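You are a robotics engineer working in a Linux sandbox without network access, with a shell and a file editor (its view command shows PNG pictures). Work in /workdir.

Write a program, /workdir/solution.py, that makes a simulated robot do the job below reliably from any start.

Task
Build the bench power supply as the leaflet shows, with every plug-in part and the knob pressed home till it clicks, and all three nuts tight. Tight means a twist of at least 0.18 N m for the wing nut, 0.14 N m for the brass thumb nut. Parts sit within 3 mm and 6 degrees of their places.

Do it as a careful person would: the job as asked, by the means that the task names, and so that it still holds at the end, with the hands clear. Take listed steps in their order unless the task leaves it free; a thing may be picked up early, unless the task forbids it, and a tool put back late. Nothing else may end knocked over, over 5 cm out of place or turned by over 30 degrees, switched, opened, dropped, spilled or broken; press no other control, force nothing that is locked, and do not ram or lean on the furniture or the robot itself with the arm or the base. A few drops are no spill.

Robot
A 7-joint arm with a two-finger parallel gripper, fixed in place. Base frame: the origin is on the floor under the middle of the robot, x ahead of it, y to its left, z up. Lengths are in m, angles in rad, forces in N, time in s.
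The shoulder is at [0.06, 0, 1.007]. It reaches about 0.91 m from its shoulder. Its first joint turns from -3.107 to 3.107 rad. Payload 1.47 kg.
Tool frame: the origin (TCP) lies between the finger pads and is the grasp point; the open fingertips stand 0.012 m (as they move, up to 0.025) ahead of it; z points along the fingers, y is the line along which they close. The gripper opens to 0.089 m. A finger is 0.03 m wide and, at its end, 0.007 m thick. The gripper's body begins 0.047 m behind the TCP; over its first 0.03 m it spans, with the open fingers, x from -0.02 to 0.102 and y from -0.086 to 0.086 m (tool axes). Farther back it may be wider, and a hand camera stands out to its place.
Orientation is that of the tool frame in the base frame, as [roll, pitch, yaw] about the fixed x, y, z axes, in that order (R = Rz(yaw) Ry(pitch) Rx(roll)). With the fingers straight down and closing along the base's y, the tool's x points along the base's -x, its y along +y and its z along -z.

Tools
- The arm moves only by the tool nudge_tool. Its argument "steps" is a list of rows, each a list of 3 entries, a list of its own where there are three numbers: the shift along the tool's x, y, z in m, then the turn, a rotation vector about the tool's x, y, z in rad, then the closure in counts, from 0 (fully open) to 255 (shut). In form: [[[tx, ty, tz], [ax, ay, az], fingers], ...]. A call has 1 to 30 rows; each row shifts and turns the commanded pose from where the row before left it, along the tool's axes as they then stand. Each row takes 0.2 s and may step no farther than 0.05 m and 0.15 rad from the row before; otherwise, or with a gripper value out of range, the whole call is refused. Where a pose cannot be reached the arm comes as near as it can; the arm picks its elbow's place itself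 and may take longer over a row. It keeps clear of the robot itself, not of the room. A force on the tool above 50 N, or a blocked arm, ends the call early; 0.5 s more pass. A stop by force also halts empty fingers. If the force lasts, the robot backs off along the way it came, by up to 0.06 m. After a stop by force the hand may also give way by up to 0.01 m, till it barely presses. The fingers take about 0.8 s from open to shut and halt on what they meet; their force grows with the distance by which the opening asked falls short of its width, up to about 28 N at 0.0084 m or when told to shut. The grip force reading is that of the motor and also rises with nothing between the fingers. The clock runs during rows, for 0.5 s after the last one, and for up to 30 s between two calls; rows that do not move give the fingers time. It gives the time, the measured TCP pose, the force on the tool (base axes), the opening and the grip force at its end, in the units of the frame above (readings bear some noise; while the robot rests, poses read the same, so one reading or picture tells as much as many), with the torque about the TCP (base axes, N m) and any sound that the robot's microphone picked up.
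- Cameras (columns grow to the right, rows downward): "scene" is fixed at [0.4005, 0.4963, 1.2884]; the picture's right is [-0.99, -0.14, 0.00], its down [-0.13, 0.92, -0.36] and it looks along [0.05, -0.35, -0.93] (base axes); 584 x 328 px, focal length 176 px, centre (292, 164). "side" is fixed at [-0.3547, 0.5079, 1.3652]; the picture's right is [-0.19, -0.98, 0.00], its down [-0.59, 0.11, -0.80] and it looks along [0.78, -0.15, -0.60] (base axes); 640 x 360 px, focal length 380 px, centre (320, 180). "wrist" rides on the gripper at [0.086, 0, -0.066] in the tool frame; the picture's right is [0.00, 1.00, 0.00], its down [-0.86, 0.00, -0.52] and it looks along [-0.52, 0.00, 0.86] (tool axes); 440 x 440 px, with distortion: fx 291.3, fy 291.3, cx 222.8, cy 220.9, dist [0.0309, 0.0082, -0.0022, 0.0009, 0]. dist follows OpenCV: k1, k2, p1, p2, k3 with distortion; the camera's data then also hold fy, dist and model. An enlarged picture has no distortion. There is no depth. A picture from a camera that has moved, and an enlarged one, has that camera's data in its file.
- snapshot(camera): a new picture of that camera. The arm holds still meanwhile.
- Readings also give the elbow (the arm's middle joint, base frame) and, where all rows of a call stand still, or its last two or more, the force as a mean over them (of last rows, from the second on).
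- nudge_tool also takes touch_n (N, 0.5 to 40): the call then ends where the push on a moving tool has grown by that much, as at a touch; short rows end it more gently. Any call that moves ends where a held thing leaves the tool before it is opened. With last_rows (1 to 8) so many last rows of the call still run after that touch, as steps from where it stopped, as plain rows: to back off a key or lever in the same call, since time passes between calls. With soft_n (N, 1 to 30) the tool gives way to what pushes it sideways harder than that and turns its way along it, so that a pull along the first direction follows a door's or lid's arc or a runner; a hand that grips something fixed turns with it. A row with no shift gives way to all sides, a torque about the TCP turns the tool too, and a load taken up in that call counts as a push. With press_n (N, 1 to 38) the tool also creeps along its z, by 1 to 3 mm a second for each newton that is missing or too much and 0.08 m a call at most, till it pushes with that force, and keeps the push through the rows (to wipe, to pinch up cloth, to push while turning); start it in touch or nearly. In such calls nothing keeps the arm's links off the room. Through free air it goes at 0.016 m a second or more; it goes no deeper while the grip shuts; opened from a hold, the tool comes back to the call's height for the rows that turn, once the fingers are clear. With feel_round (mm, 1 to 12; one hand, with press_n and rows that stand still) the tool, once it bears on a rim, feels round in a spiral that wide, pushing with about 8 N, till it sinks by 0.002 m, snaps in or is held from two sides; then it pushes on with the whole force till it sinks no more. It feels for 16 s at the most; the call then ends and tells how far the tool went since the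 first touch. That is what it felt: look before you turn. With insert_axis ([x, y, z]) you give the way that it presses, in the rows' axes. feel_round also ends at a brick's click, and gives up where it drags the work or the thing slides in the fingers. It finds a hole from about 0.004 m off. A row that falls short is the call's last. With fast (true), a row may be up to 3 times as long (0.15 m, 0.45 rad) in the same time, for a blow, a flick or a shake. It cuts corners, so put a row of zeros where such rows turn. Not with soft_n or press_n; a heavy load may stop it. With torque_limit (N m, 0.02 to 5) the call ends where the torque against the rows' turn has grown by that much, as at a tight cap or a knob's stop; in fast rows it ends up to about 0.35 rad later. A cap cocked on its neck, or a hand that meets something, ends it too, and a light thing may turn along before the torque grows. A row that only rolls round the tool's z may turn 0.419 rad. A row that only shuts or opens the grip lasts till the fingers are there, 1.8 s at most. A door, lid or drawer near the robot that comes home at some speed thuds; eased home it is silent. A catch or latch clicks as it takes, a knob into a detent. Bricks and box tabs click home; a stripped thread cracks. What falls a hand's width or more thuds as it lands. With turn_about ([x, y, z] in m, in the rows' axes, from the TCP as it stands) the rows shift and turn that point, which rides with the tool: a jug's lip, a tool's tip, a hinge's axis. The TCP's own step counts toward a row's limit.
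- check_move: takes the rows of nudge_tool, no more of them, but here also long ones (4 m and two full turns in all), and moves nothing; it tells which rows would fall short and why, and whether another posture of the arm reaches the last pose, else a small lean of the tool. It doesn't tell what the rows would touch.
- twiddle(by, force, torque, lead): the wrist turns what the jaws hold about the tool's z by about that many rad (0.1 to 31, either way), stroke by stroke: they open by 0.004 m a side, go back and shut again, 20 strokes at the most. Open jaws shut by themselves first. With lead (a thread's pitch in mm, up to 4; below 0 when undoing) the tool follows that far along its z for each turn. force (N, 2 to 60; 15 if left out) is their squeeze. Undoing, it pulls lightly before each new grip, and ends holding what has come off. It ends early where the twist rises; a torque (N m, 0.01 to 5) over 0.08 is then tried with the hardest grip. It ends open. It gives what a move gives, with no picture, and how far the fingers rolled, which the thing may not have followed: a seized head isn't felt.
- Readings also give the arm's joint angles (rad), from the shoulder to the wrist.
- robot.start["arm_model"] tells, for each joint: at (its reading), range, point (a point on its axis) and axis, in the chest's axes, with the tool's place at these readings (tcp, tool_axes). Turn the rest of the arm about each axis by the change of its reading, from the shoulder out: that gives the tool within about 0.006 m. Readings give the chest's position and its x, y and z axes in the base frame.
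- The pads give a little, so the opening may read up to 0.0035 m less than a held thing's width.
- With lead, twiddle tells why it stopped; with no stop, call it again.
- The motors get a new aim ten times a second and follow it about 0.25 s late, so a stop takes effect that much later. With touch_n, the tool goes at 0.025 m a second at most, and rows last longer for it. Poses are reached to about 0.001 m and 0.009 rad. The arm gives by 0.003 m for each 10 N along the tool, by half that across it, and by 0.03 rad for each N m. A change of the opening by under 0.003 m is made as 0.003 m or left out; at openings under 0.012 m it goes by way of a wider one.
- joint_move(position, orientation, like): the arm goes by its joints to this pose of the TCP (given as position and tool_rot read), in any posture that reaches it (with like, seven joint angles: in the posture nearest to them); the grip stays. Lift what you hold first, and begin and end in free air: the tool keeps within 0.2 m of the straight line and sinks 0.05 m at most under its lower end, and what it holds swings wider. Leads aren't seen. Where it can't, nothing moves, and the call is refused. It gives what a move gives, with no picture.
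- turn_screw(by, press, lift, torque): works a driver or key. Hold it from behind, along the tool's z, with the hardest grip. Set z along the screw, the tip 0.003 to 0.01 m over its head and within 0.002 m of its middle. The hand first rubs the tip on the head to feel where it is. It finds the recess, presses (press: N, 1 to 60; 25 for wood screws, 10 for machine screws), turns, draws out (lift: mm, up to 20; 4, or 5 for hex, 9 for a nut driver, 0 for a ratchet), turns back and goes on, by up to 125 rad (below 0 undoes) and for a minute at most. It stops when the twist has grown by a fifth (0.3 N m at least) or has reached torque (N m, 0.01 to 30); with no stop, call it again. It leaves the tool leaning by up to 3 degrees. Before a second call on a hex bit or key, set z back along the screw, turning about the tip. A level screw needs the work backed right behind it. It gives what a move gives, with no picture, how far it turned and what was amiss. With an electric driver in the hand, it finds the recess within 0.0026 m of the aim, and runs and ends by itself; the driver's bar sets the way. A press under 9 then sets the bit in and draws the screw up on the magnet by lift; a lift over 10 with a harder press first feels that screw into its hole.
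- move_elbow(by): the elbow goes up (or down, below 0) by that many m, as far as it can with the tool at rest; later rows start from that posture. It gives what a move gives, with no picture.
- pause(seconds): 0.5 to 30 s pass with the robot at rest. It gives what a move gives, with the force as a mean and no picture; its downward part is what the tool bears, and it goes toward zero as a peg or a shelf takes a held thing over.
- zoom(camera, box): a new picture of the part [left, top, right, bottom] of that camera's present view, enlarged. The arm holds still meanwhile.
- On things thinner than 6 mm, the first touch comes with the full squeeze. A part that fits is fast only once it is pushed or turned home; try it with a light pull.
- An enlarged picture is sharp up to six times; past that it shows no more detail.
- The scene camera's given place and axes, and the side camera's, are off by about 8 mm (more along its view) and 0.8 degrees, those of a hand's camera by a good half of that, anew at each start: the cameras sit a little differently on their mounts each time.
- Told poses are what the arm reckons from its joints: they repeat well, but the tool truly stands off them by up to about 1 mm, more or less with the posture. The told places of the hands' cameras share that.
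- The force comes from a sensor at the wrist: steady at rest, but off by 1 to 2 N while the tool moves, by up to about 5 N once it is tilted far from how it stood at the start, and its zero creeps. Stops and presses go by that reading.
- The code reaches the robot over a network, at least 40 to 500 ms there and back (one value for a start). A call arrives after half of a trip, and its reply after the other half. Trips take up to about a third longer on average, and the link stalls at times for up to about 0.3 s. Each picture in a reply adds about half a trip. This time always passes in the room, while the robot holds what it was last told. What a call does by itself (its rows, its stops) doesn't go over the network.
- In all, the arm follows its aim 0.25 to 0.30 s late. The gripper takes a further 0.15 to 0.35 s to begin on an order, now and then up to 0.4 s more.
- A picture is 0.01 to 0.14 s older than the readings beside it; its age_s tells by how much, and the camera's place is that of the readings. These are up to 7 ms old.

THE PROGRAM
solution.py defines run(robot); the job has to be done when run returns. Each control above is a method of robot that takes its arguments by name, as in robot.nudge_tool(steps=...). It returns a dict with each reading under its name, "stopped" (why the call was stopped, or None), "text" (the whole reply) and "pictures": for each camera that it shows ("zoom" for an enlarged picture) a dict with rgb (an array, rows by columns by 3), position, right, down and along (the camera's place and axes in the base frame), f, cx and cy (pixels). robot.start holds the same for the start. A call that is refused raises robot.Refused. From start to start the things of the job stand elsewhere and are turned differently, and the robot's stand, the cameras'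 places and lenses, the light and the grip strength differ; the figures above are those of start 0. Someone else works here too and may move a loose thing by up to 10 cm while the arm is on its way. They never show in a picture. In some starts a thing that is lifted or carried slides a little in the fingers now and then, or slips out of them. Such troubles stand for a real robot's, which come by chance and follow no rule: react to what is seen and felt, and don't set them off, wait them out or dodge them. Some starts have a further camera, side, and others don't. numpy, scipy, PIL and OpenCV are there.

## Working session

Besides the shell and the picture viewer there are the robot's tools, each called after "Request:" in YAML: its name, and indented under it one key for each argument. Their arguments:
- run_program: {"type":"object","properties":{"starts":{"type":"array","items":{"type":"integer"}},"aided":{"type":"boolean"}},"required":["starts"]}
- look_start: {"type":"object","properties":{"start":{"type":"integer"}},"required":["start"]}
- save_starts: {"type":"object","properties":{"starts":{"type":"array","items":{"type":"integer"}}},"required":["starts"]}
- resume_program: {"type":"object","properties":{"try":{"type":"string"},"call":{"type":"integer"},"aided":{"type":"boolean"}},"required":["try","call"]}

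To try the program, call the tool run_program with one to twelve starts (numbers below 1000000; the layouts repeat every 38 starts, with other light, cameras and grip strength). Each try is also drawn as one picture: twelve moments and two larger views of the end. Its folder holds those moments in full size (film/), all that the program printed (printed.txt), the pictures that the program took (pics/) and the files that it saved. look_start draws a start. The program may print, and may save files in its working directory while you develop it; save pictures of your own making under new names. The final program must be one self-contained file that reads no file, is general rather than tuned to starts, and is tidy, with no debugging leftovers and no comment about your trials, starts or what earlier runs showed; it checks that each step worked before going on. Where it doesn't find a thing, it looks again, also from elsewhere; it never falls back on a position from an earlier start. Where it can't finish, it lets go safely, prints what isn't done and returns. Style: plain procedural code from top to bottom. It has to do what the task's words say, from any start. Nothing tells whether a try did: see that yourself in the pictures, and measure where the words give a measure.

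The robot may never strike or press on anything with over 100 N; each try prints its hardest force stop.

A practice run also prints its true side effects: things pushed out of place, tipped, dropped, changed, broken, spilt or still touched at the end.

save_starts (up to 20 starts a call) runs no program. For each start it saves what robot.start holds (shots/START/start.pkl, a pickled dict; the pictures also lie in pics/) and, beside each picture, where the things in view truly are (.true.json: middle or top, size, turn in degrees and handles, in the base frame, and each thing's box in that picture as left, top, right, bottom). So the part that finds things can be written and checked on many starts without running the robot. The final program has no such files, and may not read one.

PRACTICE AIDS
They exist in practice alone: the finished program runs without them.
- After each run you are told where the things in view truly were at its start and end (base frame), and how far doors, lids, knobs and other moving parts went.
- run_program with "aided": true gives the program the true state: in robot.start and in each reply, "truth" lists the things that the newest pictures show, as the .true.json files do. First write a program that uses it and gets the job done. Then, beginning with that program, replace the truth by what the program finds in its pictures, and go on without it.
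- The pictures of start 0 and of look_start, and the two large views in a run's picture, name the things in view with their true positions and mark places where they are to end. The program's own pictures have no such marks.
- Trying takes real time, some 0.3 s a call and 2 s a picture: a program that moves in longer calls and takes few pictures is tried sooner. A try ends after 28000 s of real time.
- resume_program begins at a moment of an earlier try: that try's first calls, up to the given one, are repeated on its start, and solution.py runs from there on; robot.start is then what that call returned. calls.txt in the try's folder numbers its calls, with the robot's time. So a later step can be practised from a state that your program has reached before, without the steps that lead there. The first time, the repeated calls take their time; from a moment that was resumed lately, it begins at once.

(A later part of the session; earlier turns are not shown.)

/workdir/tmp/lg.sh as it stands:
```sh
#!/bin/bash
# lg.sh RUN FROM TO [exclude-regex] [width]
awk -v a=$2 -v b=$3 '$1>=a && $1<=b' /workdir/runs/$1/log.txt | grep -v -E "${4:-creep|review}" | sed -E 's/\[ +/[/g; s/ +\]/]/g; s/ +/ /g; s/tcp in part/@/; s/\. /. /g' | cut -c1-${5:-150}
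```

Request:
run_program:
  starts: [0,1,2,3,4,6,7,8,9,10,12,13]

```text
start 0: the program ran to its end; ended at 1142 s after 712 calls; force stops 0; side effects: none; picture: runs/026_start0/film.png
truly, at the start (base frame, m): red rubber pad middle [0.233, 0.614, 0.762], turned -45.0 degrees; copper ring transformer middle [0.047, 0.446, 0.765], turned -44.0 degrees; steel clamp disc middle [0.105, 0.487, 0.764], turned -45.0 degrees; white spacer middle [0.485, 0.113, 0.768], turned -17.0 degrees; white spacer middle [0.661, 0.016, 0.768], turned -67.0 degrees; black meter panel middle [0.325, 0.226, 0.77], turned -45.0 degrees; wing nut middle [0.357, 0.559, 0.758], turned 138.0 degrees; orange plug-in relay middle [0.736, 0.084, 0.761], turned -34.0 degrees; white plug-in relay middle [0.616, 0.113, 0.761], turned 14.0 degrees; purple plug-in relay middle [0.686, 0.218, 0.761], turned -50.0 degrees; red blade fuse middle [0.113, 0.408, 0.756], turned -137.0 degrees; yellow blade fuse middle [0.256, 0.343, 0.756], turned -62.0 degrees; finned rectifier middle [0.177, 0.476, 0.765], turned -177.0 degrees; green regulator card middle [0.66, 0.074, 0.782], turned -45.0 degrees; green terminal block middle [0.579, -0.047, 0.757], turned -95.0 degrees; blue can capacitor middle [0.539, 0.146, 0.763], turned 84.0 degrees
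truly, at the end (base frame, m): red rubber pad middle [0.233, 0.614, 0.762], turned -45.0 degrees; copper ring transformer middle [0.047, 0.446, 0.765], turned -44.0 degrees; steel clamp disc middle [0.105, 0.487, 0.764], turned -45.0 degrees; white spacer middle [0.343, 0.349, 0.78], turned -41.0 degrees; white spacer middle [0.448, 0.243, 0.78], turned -65.0 degrees; black meter panel middle [0.395, 0.296, 0.807], turned -45.0 degrees; wing nut middle [0.355, 0.56, 0.757], turned 138.0 degrees; orange plug-in relay middle [0.427, 0.346, 0.786], turned -45.0 degrees; white plug-in relay middle [0.454, 0.319, 0.786], turned -45.0 degrees; purple plug-in relay middle [0.481, 0.292, 0.786], turned -45.0 degrees; red blade fuse middle [0.35, 0.403, 0.779], turned 135.0 degrees; yellow blade fuse middle [0.382, 0.371, 0.779], turned -45.0 degrees; finned rectifier middle [0.177, 0.476, 0.765], turned 152.0 degrees; green regulator card middle [0.551, 0.291, 0.795], turned -45.0 degrees; green terminal block middle [0.579, -0.047, 0.757], turned -175.0 degrees; blue can capacitor middle [0.537, 0.148, 0.764], turned 120.0 degrees
white relay: the white relay is not where it was seen
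Not done: rubber pad, transformer, clamp disc, wing nut, capacitor, capacitor, rectifier, terminal block

start 1: the program ran to its end; ended at 1134 s after 730 calls; force stops 0; side effects: none; picture: runs/026_start1/film.png
truly, at the start (base frame, m): red rubber pad middle [0.162, 0.685, 0.762], turned -45.0 degrees; copper ring transformer middle [0.095, 0.645, 0.765], turned -56.0 degrees; steel clamp disc middle [0.035, 0.558, 0.764], turned -45.0 degrees; white spacer middle [0.464, 0.232, 0.768], turned 34.0 degrees; white spacer middle [0.623, 0.121, 0.768], turned -65.0 degrees; black meter panel middle [0.254, 0.296, 0.77], turned -45.0 degrees; wing nut middle [0.148, 0.492, 0.757], turned -48.0 degrees; orange plug-in relay middle [0.5, 0.123, 0.761], turned -57.0 degrees; white plug-in relay middle [0.642, 0.072, 0.75], turned -107.0 degrees; purple plug-in relay middle [0.434, 0.192, 0.761], turned -107.0 degrees; red blade fuse middle [0.049, 0.477, 0.756], turned 156.0 degrees; yellow blade fuse middle [0.148, 0.573, 0.756], turned 122.0 degrees; finned rectifier middle [0.104, 0.436, 0.765], turned 45.0 degrees; green regulator card middle [0.59, 0.144, 0.782], turned -45.0 degrees; green terminal block middle [0.411, 0.133, 0.757], turned 27.0 degrees; blue can capacitor middle [0.522, 0.0, 0.763], turned 47.0 degrees
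truly, at the end (base frame, m): red rubber pad middle [0.162, 0.685, 0.762], turned -45.0 degrees; copper ring transformer middle [0.095, 0.645, 0.765], turned -56.0 degrees; steel clamp disc middle [0.035, 0.558, 0.764], turned -45.0 degrees; white spacer middle [0.272, 0.421, 0.78], turned 39.0 degrees; white spacer middle [0.377, 0.315, 0.78], turned -68.0 degrees; black meter panel middle [0.325, 0.367, 0.807], turned -45.0 degrees; wing nut middle [0.148, 0.492, 0.757], turned -48.0 degrees; orange plug-in relay middle [0.357, 0.417, 0.786], turned -45.0 degrees; white plug-in relay middle [0.384, 0.39, 0.786], turned -45.0 degrees; purple plug-in relay middle [0.411, 0.363, 0.786], turned -45.0 degrees; red blade fuse middle [0.28, 0.475, 0.779], turned 135.0 degrees; yellow blade fuse middle [0.312, 0.442, 0.779], turned 135.0 degrees; finned rectifier middle [0.104, 0.436, 0.765], turned 47.0 degrees; green regulator card middle [0.48, 0.362, 0.795], turned -45.0 degrees; green terminal block middle [0.411, 0.134, 0.757], turned 36.0 degrees; blue can capacitor middle [0.522, 0.001, 0.763], turned 47.0 degrees
yellow fuse: the fingers closed to 0 mm instead of 29 mm
Not done: rubber pad, transformer, clamp disc, wing nut, capacitor, capacitor, rectifier, terminal block

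start 2: the program ran to its end; ended at 962 s after 635 calls; force stops 0; side effects: none; picture: runs/026_start2/film.png
truly, at the start (base frame, m): red rubber pad middle [0.197, 0.721, 0.762], turned -45.0 degrees; copper ring transformer middle [0.134, 0.657, 0.765], turned -45.0 degrees; steel clamp disc middle [0.07, 0.593, 0.764], turned -45.0 degrees; white spacer middle [0.472, 0.093, 0.768], turned 8.0 degrees; white spacer middle [0.622, 0.076, 0.757], turned -119.0 degrees; black meter panel middle [0.289, 0.332, 0.77], turned -45.0 degrees; wing nut middle [0.237, 0.563, 0.757], turned 141.0 degrees; orange plug-in relay middle [0.573, 0.148, 0.761], turned -138.0 degrees; white plug-in relay middle [0.632, 0.267, 0.761], turned 34.0 degrees; purple plug-in relay middle [0.609, 0.368, 0.761], turned 53.0 degrees; red blade fuse middle [0.283, 0.598, 0.756], turned -98.0 degrees; yellow blade fuse middle [0.199, 0.591, 0.756], turned -121.0 degrees; finned rectifier middle [0.301, 0.65, 0.765], turned 80.0 degrees; green regulator card middle [0.625, 0.18, 0.782], turned -45.0 degrees; green terminal block middle [0.663, 0.149, 0.757], turned -35.0 degrees; blue can capacitor middle [0.414, 0.161, 0.763], turned 21.0 degrees
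truly, at the end (base frame, m): red rubber pad middle [0.197, 0.721, 0.762], turned -45.0 degrees; copper ring transformer middle [0.134, 0.657, 0.765], turned -45.0 degrees; steel clamp disc middle [0.07, 0.593, 0.764], turned -45.0 degrees; white spacer middle [0.307, 0.455, 0.78], turned 5.0 degrees; white spacer middle [0.414, 0.35, 0.78], turned -119.0 degrees; black meter panel middle [0.361, 0.403, 0.807], turned -45.0 degrees; wing nut middle [0.237, 0.564, 0.757], turned 141.0 degrees; orange plug-in relay middle [0.393, 0.452, 0.786], turned -45.0 degrees; white plug-in relay middle [0.42, 0.425, 0.786], turned -45.0 degrees; purple plug-in relay middle [0.447, 0.398, 0.786], turned -45.0 degrees; red blade fuse middle [0.315, 0.51, 0.779], turned -45.0 degrees; yellow blade fuse middle [0.347, 0.478, 0.779], turned 135.0 degrees; finned rectifier middle [0.301, 0.65, 0.765], turned 78.0 degrees; green regulator card middle [0.516, 0.397, 0.794], turned -45.0 degrees; green terminal block middle [0.663, 0.149, 0.757], turned -33.0 degrees; blue can capacitor middle [0.417, 0.162, 0.764], turned 20.0 degrees
Not done: rubber pad, transformer, clamp disc, wing nut, capacitor, capacitor, rectifier, terminal block

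start 3: the program ran to its end; ended at 935 s after 639 calls; force stops 0; side effects: none; picture: runs/026_start3/film.png
truly, at the start (base frame, m): red rubber pad middle [0.268, 0.65, 0.762], turned -45.0 degrees; copper ring transformer middle [0.192, 0.595, 0.765], turned 116.0 degrees; steel clamp disc middle [0.141, 0.523, 0.764], turned -45.0 degrees; white spacer middle [0.808, 0.145, 0.768], turned 55.0 degrees; white spacer middle [0.743, 0.152, 0.768], turned 140.0 degrees; black meter panel middle [0.36, 0.261, 0.77], turned -45.0 degrees; wing nut middle [0.373, 0.579, 0.757], turned -56.0 degrees; orange plug-in relay middle [0.616, 0.074, 0.761], turned 16.0 degrees; white plug-in relay middle [0.633, 0.202, 0.761], turned -173.0 degrees; purple plug-in relay middle [0.764, 0.211, 0.761], turned 134.0 degrees; red blade fuse middle [0.17, 0.45, 0.756], turned -93.0 degrees; yellow blade fuse middle [0.206, 0.463, 0.756], turned 141.0 degrees; finned rectifier middle [0.247, 0.531, 0.765], turned 29.0 degrees; green regulator card middle [0.696, 0.109, 0.782], turned -45.0 degrees; green terminal block middle [0.783, 0.087, 0.746], turned 66.0 degrees; blue can capacitor middle [0.504, 0.064, 0.763], turned 122.0 degrees
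truly, at the end (base frame, m): red rubber pad middle [0.268, 0.65, 0.762], turned -45.0 degrees; copper ring transformer middle [0.193, 0.596, 0.765], turned 116.0 degrees; steel clamp disc middle [0.141, 0.523, 0.764], turned -45.0 degrees; white spacer middle [0.485, 0.278, 0.78], turned 72.0 degrees; white spacer middle [0.378, 0.385, 0.78], turned 147.0 degrees; black meter panel middle [0.43, 0.331, 0.807], turned -45.0 degrees; wing nut middle [0.374, 0.579, 0.757], turned -56.0 degrees; orange plug-in relay middle [0.463, 0.381, 0.786], turned -45.0 degrees; white plug-in relay middle [0.49, 0.354, 0.786], turned -45.0 degrees; purple plug-in relay middle [0.517, 0.327, 0.786], turned -45.0 degrees; red blade fuse middle [0.386, 0.439, 0.779], turned 135.0 degrees; yellow blade fuse middle [0.418, 0.406, 0.779], turned 135.0 degrees; finned rectifier middle [0.247, 0.531, 0.765], turned 36.0 degrees; green regulator card middle [0.586, 0.326, 0.795], turned -45.0 degrees; green terminal block middle [0.783, 0.087, 0.746], turned 66.0 degrees; blue can capacitor middle [0.504, 0.064, 0.763], turned 122.0 degrees
Not done: rubber pad, transformer, clamp disc, wing nut, capacitor, capacitor, rectifier, terminal block

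start 4: the program ran to its end; ended at 1375 s after 843 calls; force stops 0; side effects: none; picture: runs/026_start4/film.png
truly, at the start (base frame, m): red rubber pad middle [0.549, 0.27, 0.762], turned -90.0 degrees; copper ring transformer middle [0.454, 0.227, 0.765], turned -115.0 degrees; steel clamp disc middle [0.369, 0.27, 0.764], turned -90.0 degrees; white spacer middle [0.296, -0.348, 0.768], turned -166.0 degrees; white spacer middle [0.452, -0.338, 0.768], turned -172.0 degrees; black meter panel middle [0.339, -0.07, 0.77], turned -90.0 degrees; wing nut middle [0.359, 0.195, 0.759], turned -90.0 degrees; orange plug-in relay middle [0.521, -0.467, 0.761], turned -81.0 degrees; white plug-in relay middle [0.516, -0.335, 0.761], turned -4.0 degrees; purple plug-in relay middle [0.588, -0.282, 0.761], turned -93.0 degrees; red blade fuse middle [0.588, 0.118, 0.756], turned -170.0 degrees; yellow blade fuse middle [0.593, 0.189, 0.756], turned -158.0 degrees; finned rectifier middle [0.363, 0.111, 0.765], turned -18.0 degrees; green regulator card middle [0.469, -0.415, 0.782], turned -90.0 degrees; green terminal block middle [0.392, -0.503, 0.746], turned 69.0 degrees; blue can capacitor middle [0.526, -0.246, 0.763], turned 22.0 degrees
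truly, at the end (base frame, m): red rubber pad middle [0.549, 0.27, 0.762], turned -90.0 degrees; copper ring transformer middle [0.454, 0.227, 0.765], turned -115.0 degrees; steel clamp disc middle [0.369, 0.27, 0.764], turned -90.0 degrees; white spacer middle [0.439, -0.144, 0.78], turned -171.0 degrees; white spacer middle [0.439, 0.005, 0.78], turned 170.0 degrees; black meter panel middle [0.439, -0.07, 0.807], turned -90.0 degrees; wing nut middle [0.359, 0.195, 0.759], turned -90.0 degrees; orange plug-in relay middle [0.497, -0.058, 0.786], turned -90.0 degrees; white plug-in relay middle [0.497, -0.096, 0.786], turned -90.0 degrees; purple plug-in relay middle [0.497, -0.134, 0.786], turned -90.0 degrees; red blade fuse middle [0.483, 0.038, 0.779], turned -90.0 degrees; yellow blade fuse middle [0.483, -0.007, 0.779], turned -90.0 degrees; finned rectifier middle [0.363, 0.111, 0.765], turned -12.0 degrees; green regulator card middle [0.545, -0.184, 0.795], turned -90.0 degrees; green terminal block middle [0.392, -0.503, 0.746], turned 69.0 degrees; blue can capacitor middle [0.525, -0.243, 0.764], turned 111.0 degrees
thumb nut: the thumb nut slipped out of the fingers
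thumb nut: the thumb nut is nowhere to be seen
thumb nut: the thumb nut slipped out of the fingers
Not done: rubber pad, transformer, clamp disc, wing nut, capacitor, capacitor, rectifier, terminal block

start 6: the program ran to its end; ended at 1128 s after 666 calls; force stops 0; side effects: none; picture: runs/026_start6/film.png
truly, at the start (base frame, m): red rubber pad middle [0.499, 0.32, 0.762], turned -90.0 degrees; copper ring transformer middle [0.411, 0.353, 0.765], turned 22.0 degrees; steel clamp disc middle [0.319, 0.32, 0.764], turned -90.0 degrees; white spacer middle [0.226, -0.38, 0.746], turned 89.0 degrees; white spacer middle [0.395, -0.252, 0.768], turned -78.0 degrees; black meter panel middle [0.289, -0.02, 0.77], turned -90.0 degrees; orange plug-in relay middle [0.281, -0.324, 0.761], turned 156.0 degrees; white plug-in relay middle [0.54, -0.254, 0.761], turned 163.0 degrees; purple plug-in relay middle [0.506, -0.207, 0.774], turned -107.0 degrees; red blade fuse middle [0.506, 0.277, 0.758], turned -170.0 degrees; yellow blade fuse middle [0.393, 0.224, 0.756], turned 123.0 degrees; finned rectifier middle [0.308, 0.135, 0.765], turned 14.0 degrees; green regulator card middle [0.419, -0.365, 0.782], turned -90.0 degrees; green terminal block middle [0.402, -0.288, 0.757], turned 19.0 degrees; blue can capacitor middle [0.442, -0.247, 0.764], turned -65.0 degrees; blue can capacitor middle [0.292, -0.411, 0.764], turned 107.0 degrees
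truly, at the end (base frame, m): red rubber pad middle [0.499, 0.32, 0.762], turned -90.0 degrees; copper ring transformer middle [0.411, 0.353, 0.765], turned 22.0 degrees; steel clamp disc middle [0.319, 0.32, 0.764], turned -90.0 degrees; white spacer middle [0.389, 0.055, 0.78], turned 91.0 degrees; white spacer middle [0.39, -0.095, 0.78], turned -82.0 degrees; black meter panel middle [0.289, -0.02, 0.77], turned -90.0 degrees; orange plug-in relay middle [0.447, -0.008, 0.786], turned -90.0 degrees; white plug-in relay middle [0.446, -0.046, 0.786], turned -90.0 degrees; purple plug-in relay middle [0.506, -0.207, 0.774], turned -107.0 degrees; red blade fuse middle [0.433, 0.088, 0.779], turned -90.0 degrees; yellow blade fuse middle [0.433, 0.043, 0.779], turned -90.0 degrees; finned rectifier middle [0.308, 0.135, 0.765], turned 15.0 degrees; green regulator card middle [0.495, -0.134, 0.795], turned -90.0 degrees; green terminal block middle [0.402, -0.288, 0.757], turned 20.0 degrees; blue can capacitor middle [0.442, -0.247, 0.764], turned -65.0 degrees; blue can capacitor middle [0.292, -0.411, 0.764], turned 107.0 degrees
orange relay: the orange relay is not where it was seen
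purple relay: the purple relay does not come away
purple relay: the purple relay does not come away
purple relay: the purple relay does not come away
purple relay: the purple relay does not come away
Skipped: the purple relay could not be fitted
meter panel: there is no room to take hold of it
meter panel: there is no room to take hold of it
meter panel: there is no room to take hold of it
meter panel: there is no room to take hold of it
Skipped: the meter panel could not be fitted
Not done: rubber pad, transformer, clamp disc, wing nut, capacitor, capacitor, rectifier, terminal block, purple relay, meter panel, thumb nut, thumb nut, knob

start 7: the program ran to its end; ended at 1184 s after 656 calls; force stops 0; side effects: none; picture: runs/026_start7/film.png
truly, at the start (base frame, m): red rubber pad middle [0.549, 0.27, 0.762], turned -90.0 degrees; copper ring transformer middle [0.454, 0.31, 0.765], turned -131.0 degrees; steel clamp disc middle [0.369, 0.27, 0.764], turned -90.0 degrees; white spacer middle [0.514, -0.26, 0.768], turned 46.0 degrees; white spacer middle [0.406, -0.479, 0.757], turned -177.0 degrees; black meter panel middle [0.339, -0.07, 0.77], turned -90.0 degrees; wing nut middle [0.369, 0.219, 0.757], turned 36.0 degrees; orange plug-in relay middle [0.488, -0.504, 0.75], turned -79.0 degrees; white plug-in relay middle [0.358, -0.385, 0.761], turned -176.0 degrees; purple plug-in relay middle [0.315, -0.278, 0.761], turned -54.0 degrees; red blade fuse middle [0.43, 0.178, 0.756], turned -111.0 degrees; yellow blade fuse middle [0.353, 0.125, 0.756], turned 121.0 degrees; finned rectifier middle [0.545, 0.156, 0.765], turned -18.0 degrees; green regulator card middle [0.469, -0.415, 0.782], turned -90.0 degrees; green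 terminal block middle [0.576, -0.482, 0.752], turned -90.0 degrees; blue can capacitor middle [0.37, -0.276, 0.764], turned 154.0 degrees
truly, at the end (base frame, m): red rubber pad middle [0.549, 0.27, 0.762], turned -90.0 degrees; copper ring transformer middle [0.454, 0.31, 0.765], turned -131.0 degrees; steel clamp disc middle [0.369, 0.27, 0.764], turned -90.0 degrees; white spacer middle [0.44, -0.144, 0.78], turned 57.0 degrees; white spacer middle [0.44, 0.006, 0.78], turned -180.0 degrees; black meter panel middle [0.44, -0.07, 0.807], turned -90.0 degrees; orange plug-in relay middle [0.498, -0.058, 0.786], turned -90.0 degrees; white plug-in relay middle [0.497, -0.096, 0.786], turned -90.0 degrees; purple plug-in relay middle [0.498, -0.134, 0.786], turned -90.0 degrees; red blade fuse middle [0.483, 0.038, 0.779], turned -90.0 degrees; yellow blade fuse middle [0.483, -0.008, 0.779], turned -90.0 degrees; finned rectifier middle [0.545, 0.156, 0.765], turned -8.0 degrees; green regulator card middle [0.545, -0.184, 0.794], turned -90.0 degrees; green terminal block middle [0.576, -0.485, 0.752], turned -90.0 degrees; blue can capacitor middle [0.371, -0.276, 0.764], turned 154.0 degrees; blue can capacitor middle [0.457, -0.363, 0.764], turned 60.0 degrees
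Not done: rubber pad, transformer, clamp disc, wing nut, capacitor, capacitor, rectifier, terminal block

start 8: the program ran to its end; ended at 888 s after 643 calls; force stops 0; side effects: none; picture: runs/026_start8/film.png
truly, at the start (base frame, m): red rubber pad middle [0.339, 0.65, 0.762], turned -45.0 degrees; copper ring transformer middle [0.275, 0.586, 0.765], turned -45.0 degrees; steel clamp disc middle [0.211, 0.523, 0.764], turned -45.0 degrees; white spacer middle [0.583, 0.18, 0.768], turned -124.0 degrees; white spacer middle [0.594, 0.082, 0.768], turned 175.0 degrees; black meter panel middle [0.431, 0.261, 0.77], turned -45.0 degrees; wing nut middle [0.332, 0.336, 0.758], turned -39.0 degrees; orange plug-in relay middle [0.711, -0.01, 0.761], turned -163.0 degrees; white plug-in relay middle [0.73, 0.2, 0.761], turned -70.0 degrees; purple plug-in relay middle [0.724, 0.272, 0.774], turned -45.0 degrees; red blade fuse middle [0.408, 0.626, 0.756], turned -45.0 degrees; yellow blade fuse middle [0.289, 0.519, 0.756], turned -48.0 degrees; finned rectifier middle [0.438, 0.577, 0.765], turned 33.0 degrees; green regulator card middle [0.767, 0.109, 0.782], turned -45.0 degrees; green terminal block middle [0.786, 0.026, 0.746], turned -133.0 degrees; blue can capacitor middle [0.671, 0.218, 0.772], turned -45.0 degrees
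truly, at the end (base frame, m): red rubber pad middle [0.339, 0.65, 0.762], turned -45.0 degrees; copper ring transformer middle [0.275, 0.586, 0.765], turned -45.0 degrees; steel clamp disc middle [0.212, 0.523, 0.764], turned -45.0 degrees; white spacer middle [0.449, 0.384, 0.78], turned -86.0 degrees; white spacer middle [0.555, 0.278, 0.78], turned 178.0 degrees; black meter panel middle [0.501, 0.332, 0.807], turned -45.0 degrees; wing nut middle [0.331, 0.337, 0.757], turned -39.0 degrees; orange plug-in relay middle [0.534, 0.381, 0.786], turned -45.0 degrees; white plug-in relay middle [0.561, 0.354, 0.786], turned -45.0 degrees; purple plug-in relay middle [0.588, 0.327, 0.786], turned -45.0 degrees; red blade fuse middle [0.457, 0.439, 0.779], turned 135.0 degrees; yellow blade fuse middle [0.489, 0.406, 0.779], turned 135.0 degrees; finned rectifier middle [0.439, 0.577, 0.765], turned 38.0 degrees; green regulator card middle [0.657, 0.326, 0.794], turned -45.0 degrees; green terminal block middle [0.786, 0.026, 0.746], turned -133.0 degrees; blue can capacitor middle [0.671, 0.218, 0.772], turned -45.0 degrees
thumb nut: the thumb nut took a twist of only 0.15 N m
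Not done: rubber pad, transformer, clamp disc, wing nut, capacitor, capacitor, rectifier, terminal block

start 9: the program ran to its end; ended at 1427 s after 856 calls; force stops 0; side effects: none; picture: runs/026_start9/film.png
truly, at the start (base frame, m): red rubber pad middle [0.268, 0.721, 0.762], turned -45.0 degrees; copper ring transformer middle [0.187, 0.667, 0.765], turned -117.0 degrees; steel clamp disc middle [0.141, 0.593, 0.764], turned -45.0 degrees; white spacer middle [0.461, 0.127, 0.746], turned -43.0 degrees; white spacer middle [0.614, 0.165, 0.768], turned -67.0 degrees; black meter panel middle [0.36, 0.332, 0.77], turned -45.0 degrees; wing nut middle [0.292, 0.468, 0.758], turned -86.0 degrees; orange plug-in relay middle [0.702, 0.125, 0.761], turned -35.0 degrees; white plug-in relay middle [0.75, 0.131, 0.755], turned -52.0 degrees; purple plug-in relay middle [0.623, 0.364, 0.761], turned 10.0 degrees; red blade fuse middle [0.172, 0.552, 0.756], turned 99.0 degrees; yellow blade fuse middle [0.354, 0.649, 0.756], turned 66.0 degrees; finned rectifier middle [0.382, 0.611, 0.765], turned 30.0 degrees; green regulator card middle [0.696, 0.18, 0.782], turned -45.0 degrees; green terminal block middle [0.672, 0.207, 0.757], turned 28.0 degrees; blue can capacitor middle [0.508, 0.242, 0.763], turned 40.0 degrees
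truly, at the end (base frame, m): red rubber pad middle [0.268, 0.721, 0.762], turned -45.0 degrees; copper ring transformer middle [0.188, 0.667, 0.765], turned -117.0 degrees; steel clamp disc middle [0.141, 0.594, 0.764], turned -45.0 degrees; white spacer middle [0.485, 0.349, 0.78], turned -87.0 degrees; white spacer middle [0.379, 0.456, 0.78], turned -65.0 degrees; black meter panel middle [0.431, 0.402, 0.807], turned -45.0 degrees; wing nut middle [0.292, 0.471, 0.757], turned -86.0 degrees; orange plug-in relay middle [0.464, 0.452, 0.786], turned -45.0 degrees; white plug-in relay middle [0.49, 0.425, 0.786], turned -45.0 degrees; purple plug-in relay middle [0.517, 0.398, 0.786], turned -45.0 degrees; red blade fuse middle [0.386, 0.51, 0.779], turned 135.0 degrees; yellow blade fuse middle [0.419, 0.477, 0.779], turned 135.0 degrees; finned rectifier middle [0.382, 0.611, 0.765], turned 36.0 degrees; green regulator card middle [0.586, 0.397, 0.794], turned -45.0 degrees; green terminal block middle [0.672, 0.207, 0.757], turned 35.0 degrees; blue can capacitor middle [0.51, 0.244, 0.764], turned 40.0 degrees
purple relay: the purple relay is not where it was seen
thumb nut: the thumb nut took a twist of only 0.14 N m
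thumb nut: the thumb nut took a twist of only 0.14 N m
Not done: rubber pad, transformer, clamp disc, wing nut, capacitor, capacitor, rectifier, terminal block

start 10: the program ran to its end; ended at 1192 s after 699 calls; force stops 0; side effects: none; picture: runs/026_start10/film.png
truly, at the start (base frame, m): red rubber pad middle [0.162, 0.756, 0.762], turned -45.0 degrees; copper ring transformer middle [0.055, 0.73, 0.765], turned -168.0 degrees; steel clamp disc middle [0.035, 0.629, 0.764], turned -45.0 degrees; white spacer middle [0.486, 0.358, 0.768], turned -79.0 degrees; white spacer middle [0.607, 0.141, 0.757], turned 28.0 degrees; black meter panel middle [0.254, 0.367, 0.77], turned -45.0 degrees; wing nut middle [0.169, 0.501, 0.757], turned 117.0 degrees; orange plug-in relay middle [0.517, 0.275, 0.761], turned -148.0 degrees; white plug-in relay middle [0.665, 0.185, 0.755], turned -59.0 degrees; purple plug-in relay middle [0.425, 0.265, 0.761], turned 134.0 degrees; red blade fuse middle [0.172, 0.658, 0.756], turned -70.0 degrees; yellow blade fuse middle [0.134, 0.47, 0.756], turned -149.0 degrees; finned rectifier middle [0.251, 0.667, 0.765], turned 38.0 degrees; green regulator card middle [0.59, 0.215, 0.782], turned -45.0 degrees; green terminal block middle [0.658, 0.241, 0.757], turned 78.0 degrees; blue can capacitor middle [0.462, 0.332, 0.764], turned 80.0 degrees
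truly, at the end (base frame, m): red rubber pad middle [0.162, 0.756, 0.762], turned -45.0 degrees; copper ring transformer middle [0.055, 0.73, 0.765], turned -168.0 degrees; steel clamp disc middle [0.035, 0.629, 0.764], turned -45.0 degrees; white spacer middle [0.272, 0.492, 0.78], turned -101.0 degrees; white spacer middle [0.377, 0.385, 0.78], turned 44.0 degrees; black meter panel middle [0.324, 0.438, 0.807], turned -45.0 degrees; wing nut middle [0.169, 0.501, 0.757], turned 117.0 degrees; orange plug-in relay middle [0.357, 0.488, 0.786], turned -45.0 degrees; white plug-in relay middle [0.384, 0.461, 0.786], turned -45.0 degrees; purple plug-in relay middle [0.411, 0.434, 0.786], turned -45.0 degrees; red blade fuse middle [0.279, 0.546, 0.779], turned 135.0 degrees; yellow blade fuse middle [0.312, 0.514, 0.779], turned 135.0 degrees; finned rectifier middle [0.251, 0.667, 0.765], turned 46.0 degrees; green regulator card middle [0.481, 0.433, 0.794], turned -45.0 degrees; green terminal block middle [0.658, 0.242, 0.757], turned 74.0 degrees; blue can capacitor middle [0.462, 0.332, 0.764], turned 80.0 degrees
white relay: the white relay is not where it was seen
Not done: rubber pad, transformer, clamp disc, wing nut, capacitor, capacitor, rectifier, terminal block

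start 12: the program ran to its end; ended at 1306 s after 894 calls; force stops 0; side effects: none; picture: runs/026_start12/film.png
truly, at the start (base frame, m): red rubber pad middle [0.549, 0.32, 0.762], turned -90.0 degrees; copper ring transformer middle [0.462, 0.36, 0.765], turned -93.0 degrees; steel clamp disc middle [0.369, 0.32, 0.764], turned -90.0 degrees; white spacer middle [0.517, -0.209, 0.768], turned 115.0 degrees; white spacer middle [0.515, -0.296, 0.768], turned -11.0 degrees; black meter panel middle [0.339, -0.02, 0.77], turned -90.0 degrees; wing nut middle [0.333, 0.129, 0.757], turned -8.0 degrees; orange plug-in relay middle [0.391, -0.265, 0.761], turned 173.0 degrees; white plug-in relay middle [0.524, -0.25, 0.761], turned 133.0 degrees; purple plug-in relay middle [0.582, -0.432, 0.756], turned -94.0 degrees; red blade fuse middle [0.404, 0.232, 0.756], turned -71.0 degrees; yellow blade fuse middle [0.376, 0.154, 0.756], turned -165.0 degrees; finned rectifier middle [0.59, 0.221, 0.765], turned 10.0 degrees; green regulator card middle [0.469, -0.365, 0.782], turned -90.0 degrees; green terminal block middle [0.394, -0.441, 0.746], turned 122.0 degrees; blue can capacitor middle [0.463, -0.242, 0.764], turned -36.0 degrees
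truly, at the end (base frame, m): red rubber pad middle [0.549, 0.32, 0.762], turned -90.0 degrees; copper ring transformer middle [0.462, 0.36, 0.765], turned -93.0 degrees; steel clamp disc middle [0.369, 0.32, 0.764], turned -90.0 degrees; white spacer middle [0.439, -0.094, 0.78], turned 111.0 degrees; white spacer middle [0.44, 0.056, 0.78], turned -14.0 degrees; black meter panel middle [0.339, -0.02, 0.77], turned -90.0 degrees; wing nut middle [0.333, 0.13, 0.757], turned -8.0 degrees; orange plug-in relay middle [0.497, -0.008, 0.786], turned -90.0 degrees; white plug-in relay middle [0.497, -0.045, 0.786], turned -90.0 degrees; purple plug-in relay middle [0.497, -0.083, 0.786], turned -90.0 degrees; red blade fuse middle [0.483, 0.089, 0.779], turned -90.0 degrees; yellow blade fuse middle [0.483, 0.043, 0.779], turned -90.0 degrees; finned rectifier middle [0.591, 0.221, 0.765], turned 12.0 degrees; green regulator card middle [0.545, -0.133, 0.794], turned -90.0 degrees; green terminal block middle [0.394, -0.441, 0.746], turned 122.0 degrees; blue can capacitor middle [0.463, -0.242, 0.764], turned -36.0 degrees
meter panel: there is no room to take hold of it
meter panel: there is no room to take hold of it
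meter panel: there is no room to take hold of it
meter panel: there is no room to take hold of it
Skipped: the meter panel could not be fitted
knob: the knob is not felt in its socket
knob: the knob is not felt in its socket
knob: the knob is not felt in its socket
knob: the knob is not felt in its socket
Skipped: the knob could not be fitted
Not done: rubber pad, transformer, clamp disc, wing nut, capacitor, capacitor, rectifier, terminal block, meter panel, knob

start 13: the program ran to its end; ended at 1379 s after 821 calls; force stops 0; side effects: none; picture: runs/026_start13/film.png
truly, at the start (base frame, m): red rubber pad middle [0.549, 0.42, 0.762], turned -90.0 degrees; copper ring transformer middle [0.453, 0.487, 0.764], turned 78.0 degrees; steel clamp disc middle [0.369, 0.42, 0.764], turned -90.0 degrees; white spacer middle [0.296, -0.127, 0.768], turned -92.0 degrees; white spacer middle [0.371, -0.157, 0.768], turned -29.0 degrees; black meter panel middle [0.339, 0.08, 0.77], turned -90.0 degrees; wing nut middle [0.37, 0.197, 0.757], turned 11.0 degrees; orange plug-in relay middle [0.525, -0.334, 0.757], turned -90.0 degrees; white plug-in relay middle [0.439, -0.2, 0.761], turned -68.0 degrees; purple plug-in relay middle [0.315, -0.24, 0.761], turned -44.0 degrees; red blade fuse middle [0.425, 0.322, 0.756], turned 31.0 degrees; yellow blade fuse middle [0.563, 0.289, 0.756], turned -62.0 degrees; finned rectifier middle [0.473, 0.287, 0.773], turned 55.0 degrees; green regulator card middle [0.469, -0.265, 0.782], turned -90.0 degrees; green terminal block middle [0.351, -0.331, 0.75], turned -94.0 degrees; blue can capacitor middle [0.32, -0.289, 0.764], turned 27.0 degrees
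truly, at the end (base frame, m): red rubber pad middle [0.549, 0.42, 0.762], turned -90.0 degrees; copper ring transformer middle [0.453, 0.487, 0.763], turned 77.0 degrees; steel clamp disc middle [0.369, 0.42, 0.764], turned -90.0 degrees; white spacer middle [0.44, 0.155, 0.78], turned -96.0 degrees; white spacer middle [0.439, 0.006, 0.78], turned -66.0 degrees; black meter panel middle [0.439, 0.08, 0.807], turned -90.0 degrees; wing nut middle [0.37, 0.197, 0.757], turned 11.0 degrees; orange plug-in relay middle [0.497, 0.092, 0.786], turned -90.0 degrees; white plug-in relay middle [0.497, 0.054, 0.786], turned -90.0 degrees; purple plug-in relay middle [0.497, 0.016, 0.786], turned -90.0 degrees; red blade fuse middle [0.483, 0.189, 0.779], turned 90.0 degrees; yellow blade fuse middle [0.483, 0.142, 0.779], turned -90.0 degrees; finned rectifier middle [0.473, 0.38, 0.765], turned 21.0 degrees; green regulator card middle [0.545, -0.034, 0.795], turned -90.0 degrees; green terminal block middle [0.351, -0.332, 0.75], turned -94.0 degrees; blue can capacitor middle [0.32, -0.289, 0.764], turned 27.0 degrees
white relay: the fingers closed to 0 mm instead of 28 mm
red fuse: the rectifier is not where it was seen
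meter panel: the views of the meter panel do not agree
meter panel: the views of the meter panel do not agree
meter panel: the views of the meter panel do not agree
Not done: rubber pad, transformer, clamp disc, wing nut, capacitor, capacitor, rectifier, terminal block
```

```bash
cd /workdir/tmp; pkill -f 'while true; do echo'; awk 'NR%12==1' res.log | cut -c1-100; grep -h "CHECKPOINT end" ../runs/026*/log.txt | cut -c1-80; python ins.py 026 'relay|fuse' | grep -v ' h w' | sed -E 's/ w[0-9.]+ d0 L0 h//; s/loc\([^)]*\)//; s/\([^)]*\)//g; s/ tz\S+//g' | cut -c1-110
```

```text
23:00:05 392 0.00 24004 0.6 python3.13 14324 0.6 process_api 4220 0.0 bash
23:06:06 2295 2.79 229608 16.5 python3.13 213832 12.5 python3.13 208996 14.6 python3.13
23:12:06 2295 2.86 232352 9.5 python3.13 229764 11.7 python3.13 226928 15.0 python3.13
23:18:07 2402 1.82 225240 9.2 python3.13 220348 7.7 python3.13 217752 12.4 python3.13
23:24:08 2444 0.78 225424 14.3 python3.13 225240 6.9 python3.13 224680 7.6 python3.13
23:30:08 1526 0.38 224564 5.1 python3.13 223456 7.7 python3.13 220868 7.0 python3.13
23:36:09 563 0.02 217936 7.6 python3.13 24004 0.6 python3.13 17640 0.6 process_api
 712 CHECKPOINT end clock 1142 cpu 139 real 1947 mem 338
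 730 CHECKPOINT end clock 1134 cpu 110 real 1646 mem 295
 699 CHECKPOINT end clock 1192 cpu 90 real 1818 mem 295
 894 CHECKPOINT end clock 1306 cpu 194 real 1971 mem 360
 821 CHECKPOINT end clock 1378 cpu 219 real 2012 mem 351
 635 CHECKPOINT end clock 962 cpu 85 real 1458 mem 291
 639 CHECKPOINT end clock 935 cpu 92 real 1452 mem 285
 843 CHECKPOINT end clock 1375 cpu 131 real 1925 mem 304
 666 CHECKPOINT end clock 1128 cpu 262 real 1605 mem 379
 656 CHECKPOINT end clock 1184 cpu 128 real 1771 mem 333
 643 CHECKPOINT end clock 888 cpu 103 real 1516 mem 291
 856 CHECKPOINT end clock 1427 cpu 170 real 2361 mem 313
0/369 yellow m  T6.3 =>6.26 P12 z23.4 P17 z20.0 SNAP
0/424 red fu m  T6.8 T5.9 =>5.91 P23 z20.3 SNAP
1/400 yellow m  T6.2 =>6.15 P12 z23.2 P17 z19.9 SNAP
1/477 red fu m w10.2 d0 L0 S  T6.3 =>6.26 P23 z19.1 SNAP
10/360 yellow m  T6.3 =>6.32 P12 z23.4 P17 z19.8 SNAP
10/413 red fu m  T5.4 =>5.4 P23 z19.5 SNAP
12/303 yellow m  T6.4 =>6.39 P12 z22.8 P17 z19.7 SNAP
12/376 red fu m  T6.6 =>6.56 P23 z19.7 SNAP
13/351 yellow s  T5.8 =>5.76 P26 z68.5
13/445 red fu m  T5.8 =>5.77 P23 z20.0 SNAP
2/318 yellow m  T6.0 =>5.97 P12 z23.7 P17 z20.1 SNAP
2/371 red fu m  T6.7 =>6.69 P23 z20.0 SNAP
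3/324 yellow m  T5.9 =>5.92 P12 z23.4 P17 z19.6 SNAP
3/378 red fu m  T6.4 =>6.42 P23 z19.9 SNAP
4/338 yellow m  T6.2 =>6.22 P12 z23.0 P17 z20.0 SNAP
4/413 red fu m  T6.7 =>6.67 P23 z20.2 SNAP
6/398 yellow m  T6.7 =>6.73 P12 z22.9 P17 z19.7 SNAP
6/454 red fu m  T6.8 =>6.78 P23 z19.9 SNAP
7/321 yellow m  T6.5 =>6.5 P12 z23.1 P17 z19.8 SNAP
7/396 red fu m  T5.8 =>5.75 P23 z19.6 SNAP
8/249 yellow m  T6.4 =>6.4 P12 z23.6 P17 z19.9 SNAP
8/315 red fu m  T6.2 =>6.24 P23 z19.6 SNAP
9/398 yellow m  T6.3 =>6.27 P12 z23.0 P17 z19.7 SNAP
9/451 red fu m  T6.5 =>6.51 P23 z19.4 SNAP
0/139 orange m  T6.9 T6.2 =>6.23 P12 z24.8 P17 z20.4 SNAP
0/225 white  m  T7.4 T5.9 =>5.89 P23 z20.2 SNAP
0/296 purple m  T6.6 =>6.58 P23 z19.9 SNAP
1/119 orange m  T7.2 T6.2 =>6.2 P12 z23.8 P17 z20.1 SNAP
1/171 white  m w28 d0 L0 S  T6.1 =>6.07 P23 z19.8 SNAP
1/221 purple m  T6.4 =>6.45 P23 z19.4 SNAP
10/190 orange m  T7.4 T6.1 =>6.09 P12 z24.9 P17 z20.2 SNAP
10/258 white  m  T6.1 =>6.11 P23 z19.8 SNAP
10/308 purple m  T7.3 T5.9 =>5.89 P23 z19.8 SNAP
12/117 orange m w28 d0 L0 S  T6.8 T5.2 =>5.24 P12 z23.1 P17 z19.8 SNAP
12/175 white  m  T7.3 T5.5 =>5.51 P23 z19.6 SNAP
12/246 purple m  T6.7 =>6.7 P23 z20.0 SNAP
13/117 orange m  T6.2 =>6.25 P12 z23.9 P17 z20.0 SNAP
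13/212 white  m  T6.3 =>6.32 P23 z20.2 SNAP
13/262 purple m  T7.5 T6.2 =>6.24 P23 z20.1 SNAP
2/120 orange m  T7.1 T6.0 =>5.98 P12 z23.4 P17 z20.0 SNAP
2/194 white  m  T7.4 T6.3 =>6.31 P23 z20.0 SNAP
2/266 purple m  T7.5 T6.2 =>6.19 P23 z20.0 SNAP
3/128 orange m  T6.7 =>6.72 P12 z24.7 P17 z20.2 SNAP
3/180 white  m  T7.5 T6.1 =>6.12 P23 z19.9 SNAP
3/251 purple m  T6.6 =>6.64 P23 z19.9 SNAP
4/121 orange m  T6.3 =>6.28 P12 z23.8 P17 z20.2 SNAP
4/193 white  m  T6.7 =>6.71 P23 z20.2 SNAP
4/265 purple m  T7.3 T6.2 =>6.23 P23 z20.0 SNAP
6/153 orange m  T7.5 T6.0 =>5.99 P12 z24.0 P17 z20.0 SNAP
6/226 white  m  T6.4 =>6.39 P23 z19.8 SNAP
7/142 orange m  T7.0 T5.6 =>5.62 P12 z23.8 P17 z20.1 SNAP
7/196 white  m  T7.3 T5.6 =>5.57 P23 z19.9 SNAP
7/247 purple m  T7.7 T5.9 =>5.94 P23 z20.0 SNAP
8/117 orange m  T6.7 =>6.71 P12 z24.7 P17 z20.0 SNAP
8/170 white  m  T6.9 T5.6 =>5.62 P23 z19.9 SNAP
8/197 purple m w28 d0 L14l h  T6.8 =>6.79 P23 z20.1 SNAP
9/141 orange m  T7.3 T5.9 =>5.88 P12 z23.7 P17 z20.2 SNAP
9/215 white  m  T7.2 T5.8 =>5.85 P23 z19.7 SNAP
9/323 purple m  T6.2 =>6.21 P23 z19.8 SNAP
```

```bash
cd /workdir/tmp; for s in 4 8 9 0 1 13; do grep -h -A1 twists ../runs/026_start$s/log.txt | grep -v "CHECK\|seat\|--"| sed -E 's/ +/ /g; s/0\././g' | cut -c1-220; done; ./lg.sh 026_start13 320 366 'review|creep' 130; ./lg.sh 026_start13 560 660 'review|creep' 130 | grep -i panel | head -12
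```

```text
 739 twists [. . . .11 .31 .21 .08 .31] [.03 .04 .03 .04 .03 .04 .03 .04] .305
 810 twists [. . . .11 .29 .17 .01 .22] [.05 .04 .05 .06 .05 .05 .06 .05] .219
 503 twists [ . . . .11 .03 .05 .09 .14 .17 .13 .14 .12 .11 .11 .12 .12 .12 .11 .14 -.02 .02 .02 -.02 .11 .25 .15 .07 .28] [.01 .01 .01 .01 . .02 .01] .25
 588 twists [ . . . .11 .08 .04 .01 .1 .08 .04 .08 .13 .12 .13 .15 .07 . . .02 .02 .11 .05 .09 .13 .16 -.01 .01 .01 .01 .11] [.02 .02 .02 .02 .03 .01 .02] .15
 588 SETBACK thumb nut the thumb nut took a twist of only .15 N m
 613 twists [. . . .11 .13 .24 .24] [.02] .24
 654 twists [ . . . .11 .03 .08 .11 .11 .14 .16 .06 .07 .11 .03 .04 .11 .09 .1 .09 .01 .01 .01 -.01 .11 .01 .07 .07 .03 .02 .02] [.01 . .01 . .02] .143
 654 SETBACK thumb nut the thumb nut took a twist of only .14 N m
 710 twists [ . . . .11 .07 .16 .16 .17 .14 .12 .11 .12 .11 .11 .09 .06 .15 .18 .2 .07 -.04 .26 .03 .21 .17 -. .24] [.02 .01 . .02] .238
 797 twists [ . . . .11 . . .11 .01 .02 -.02 -.01 .11 .02 .05 .08 .06 .03 .03 .06 .04 .06 .1 .13 .14 .16 .14 -.01 -.01 -.01 -.01] [.01 .01 . .01 .01 .01 .02] .142
 797 SETBACK thumb nut the thumb nut took a twist of only .14 N m
 823 twists [ . . . .11 .27 .14 -.02 .29] [.02] .27
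 596 twists [ . . . .11 .03 .09 .15 .1 .06 .09 .08 .08 .08 .11 .1 .11 .08 .09 .1 .14 .12 .1 -.02 .02 .02 .02 .11 .23 .21] [.02 .01 .01 . .01 .01 .01] .21
 681 twists [ . . . .11 .07 .09 .09 .11 .09 .1 .04 .05 .1 .09 .05 .09 .07 .07 .01 .02 .02 -.01 .11 .04 .13 .15 .18 .24 .25] [.03 .01 .02 .03 .03 .02 .02] .237
 630 twists [. . . .11 .24 .18 .11 .19 .17 .01 .22] [ .01 . .01 . .01 -.01 . . ] .218
 700 twists [ . . . .11 .1 .21 .22 .09 -. .17 .05 .26] [.01 .01 . .02 .01 .02 .01] .219
 695 twists [ . . . .11 -.03 .03 .03 .03 .11 -.02 -.02 .08 .07 .07 .01 .01 .01 -.01 .11 .18 .22 .08 .07 .24] [ . -.01 -.01 . . -.01 . ] .224
 789 twists [ . . . .11 .04 .06 -.02 .08 -.02 . -.02 -.01 .11 .28 .22] [-.01 . . . . -.01 . ] .223
 322 close yellow fuse c0.93 e0.89 [-300.88 134.85 5.12] up [0. 1. 0.] [-0.36 0.23 -0.] [3.71 0.32 -0.16]
 322 move yellow fuse shift 0.37 0 0 w 29 drop 0.0 [36. 36.] @ [0. 21.91 11.] to [-299.68 141.99 5.1]
 328 close yellow fuse c0.89 e0.88 LEAN [-300.75 134.52 4.99] up [-0. 1. 0.06] [0.14 -0.33 -0.11] [-3.61 0.16 -0.01]
 334 close yellow fuse c0.91 e0.90 [-300.74 134.72 5.11] up [0. 1. 0.] [0. 0.2 0.11] [3.61 -0.16 0.07]
 339 grip 29 28.8 27.5 [0.1, -0.3, 0.3] short 1.03 False
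 340 ref yellow fuse c0.00 e0.90 [-300.7 134.8 4.68] up [-0. 1. 0.] [-0.06 0.12 -0.05] [-0.02 -0. 0.02]
 346 held yellow fuse c0.00 e0.94 [-61.72 143.56 53.33] up [-0. -0. 1.] [0.01 0.19 0.01] [0. 0. -0.01]
 347 local [0.24 -0.32 0.02] [-0. -0.01 0.12] 804 921
 351 in 0 5.76 drop 2.0 [0.51 0.09]
 357 local [0.23 0.03 0.2] [-0. -0. -0.01] 827 943
 360 press 26 {} [-62.91 142.99 68.46] aim [1.41 -0.03 0.1] [-2.6, 0.0, 12.0] [0.07, 0.24, 0.01] 0.0 []
 361 ease [-61.81 142.79 66.66] aim [0.43 -0.18 0.06] [0.0, -0.4, 0.5] [0.08, 0.04, -0.01] 0.0 ['heard: snap']
 361 pushed 0.51 1
 362 CHECKPOINT yellow fuse clock 615 cpu 113 real 889 mem 255
 362 move rectifier shift 0.39 10l 0 w 28 drop 0.0 [35. 35.] @ [21.81 -0. 15.] to [-308.13 142.83 14.]
 563 close meter panel c0.62 e0.80 [-43.82 -0.14 18.59] up [-0. 0. 1.] [-44.09 0.24 -0.06] [0. -0. -179.93]
 568 close meter panel c0.67 e0.93 [0.28 -0.5 18.47] up [-0. 0. 1.] [44.09 -0.36 -0.18] [0.01 -0. 179.91]
 568 SETBACK meter panel the views of the meter panel do not agree
 568 move meter panel mount 0.07 27l 28l w 40 drop 0.0 [47. 47.] @ [-9.34 -0. 20.57] to [0.04 99.93 47.01]
 574 close meter panel c0.64 e0.89 [0.39 -0.38 18.53] up [0. 0. 1.] [0.11 0.12 -0.13] [-0. -0.01 0.03]
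 574 move meter panel mount 0.07 28l 28l w 40 drop 0.0 [47. 47.] @ [-9.34 -0. 20.57] to [0.04 99.93 47.01]
 580 ref meter panel c0.00 e0.75 [0.28 -0.31 18.61] up [0. 0. 1.] [-0.08 0.28 -0.09] [-0.04 -0.01 0.18]
 585 held meter panel c0.00 e0.93 [0.94 99.97 78.41] up [0. 0. 1.] [0. -0.01 0.01] [0.01 0. 0.]
 594 seat meter panel c0.17 e0.87 [0.47 100.29 55.52] up [-0. 0. 1.] [0.44 0.36 -0.24] [0.13 0.07 -0.08]
 594 CHECKPOINT meter panel clock 976 cpu 198 real 1311 mem 351
```

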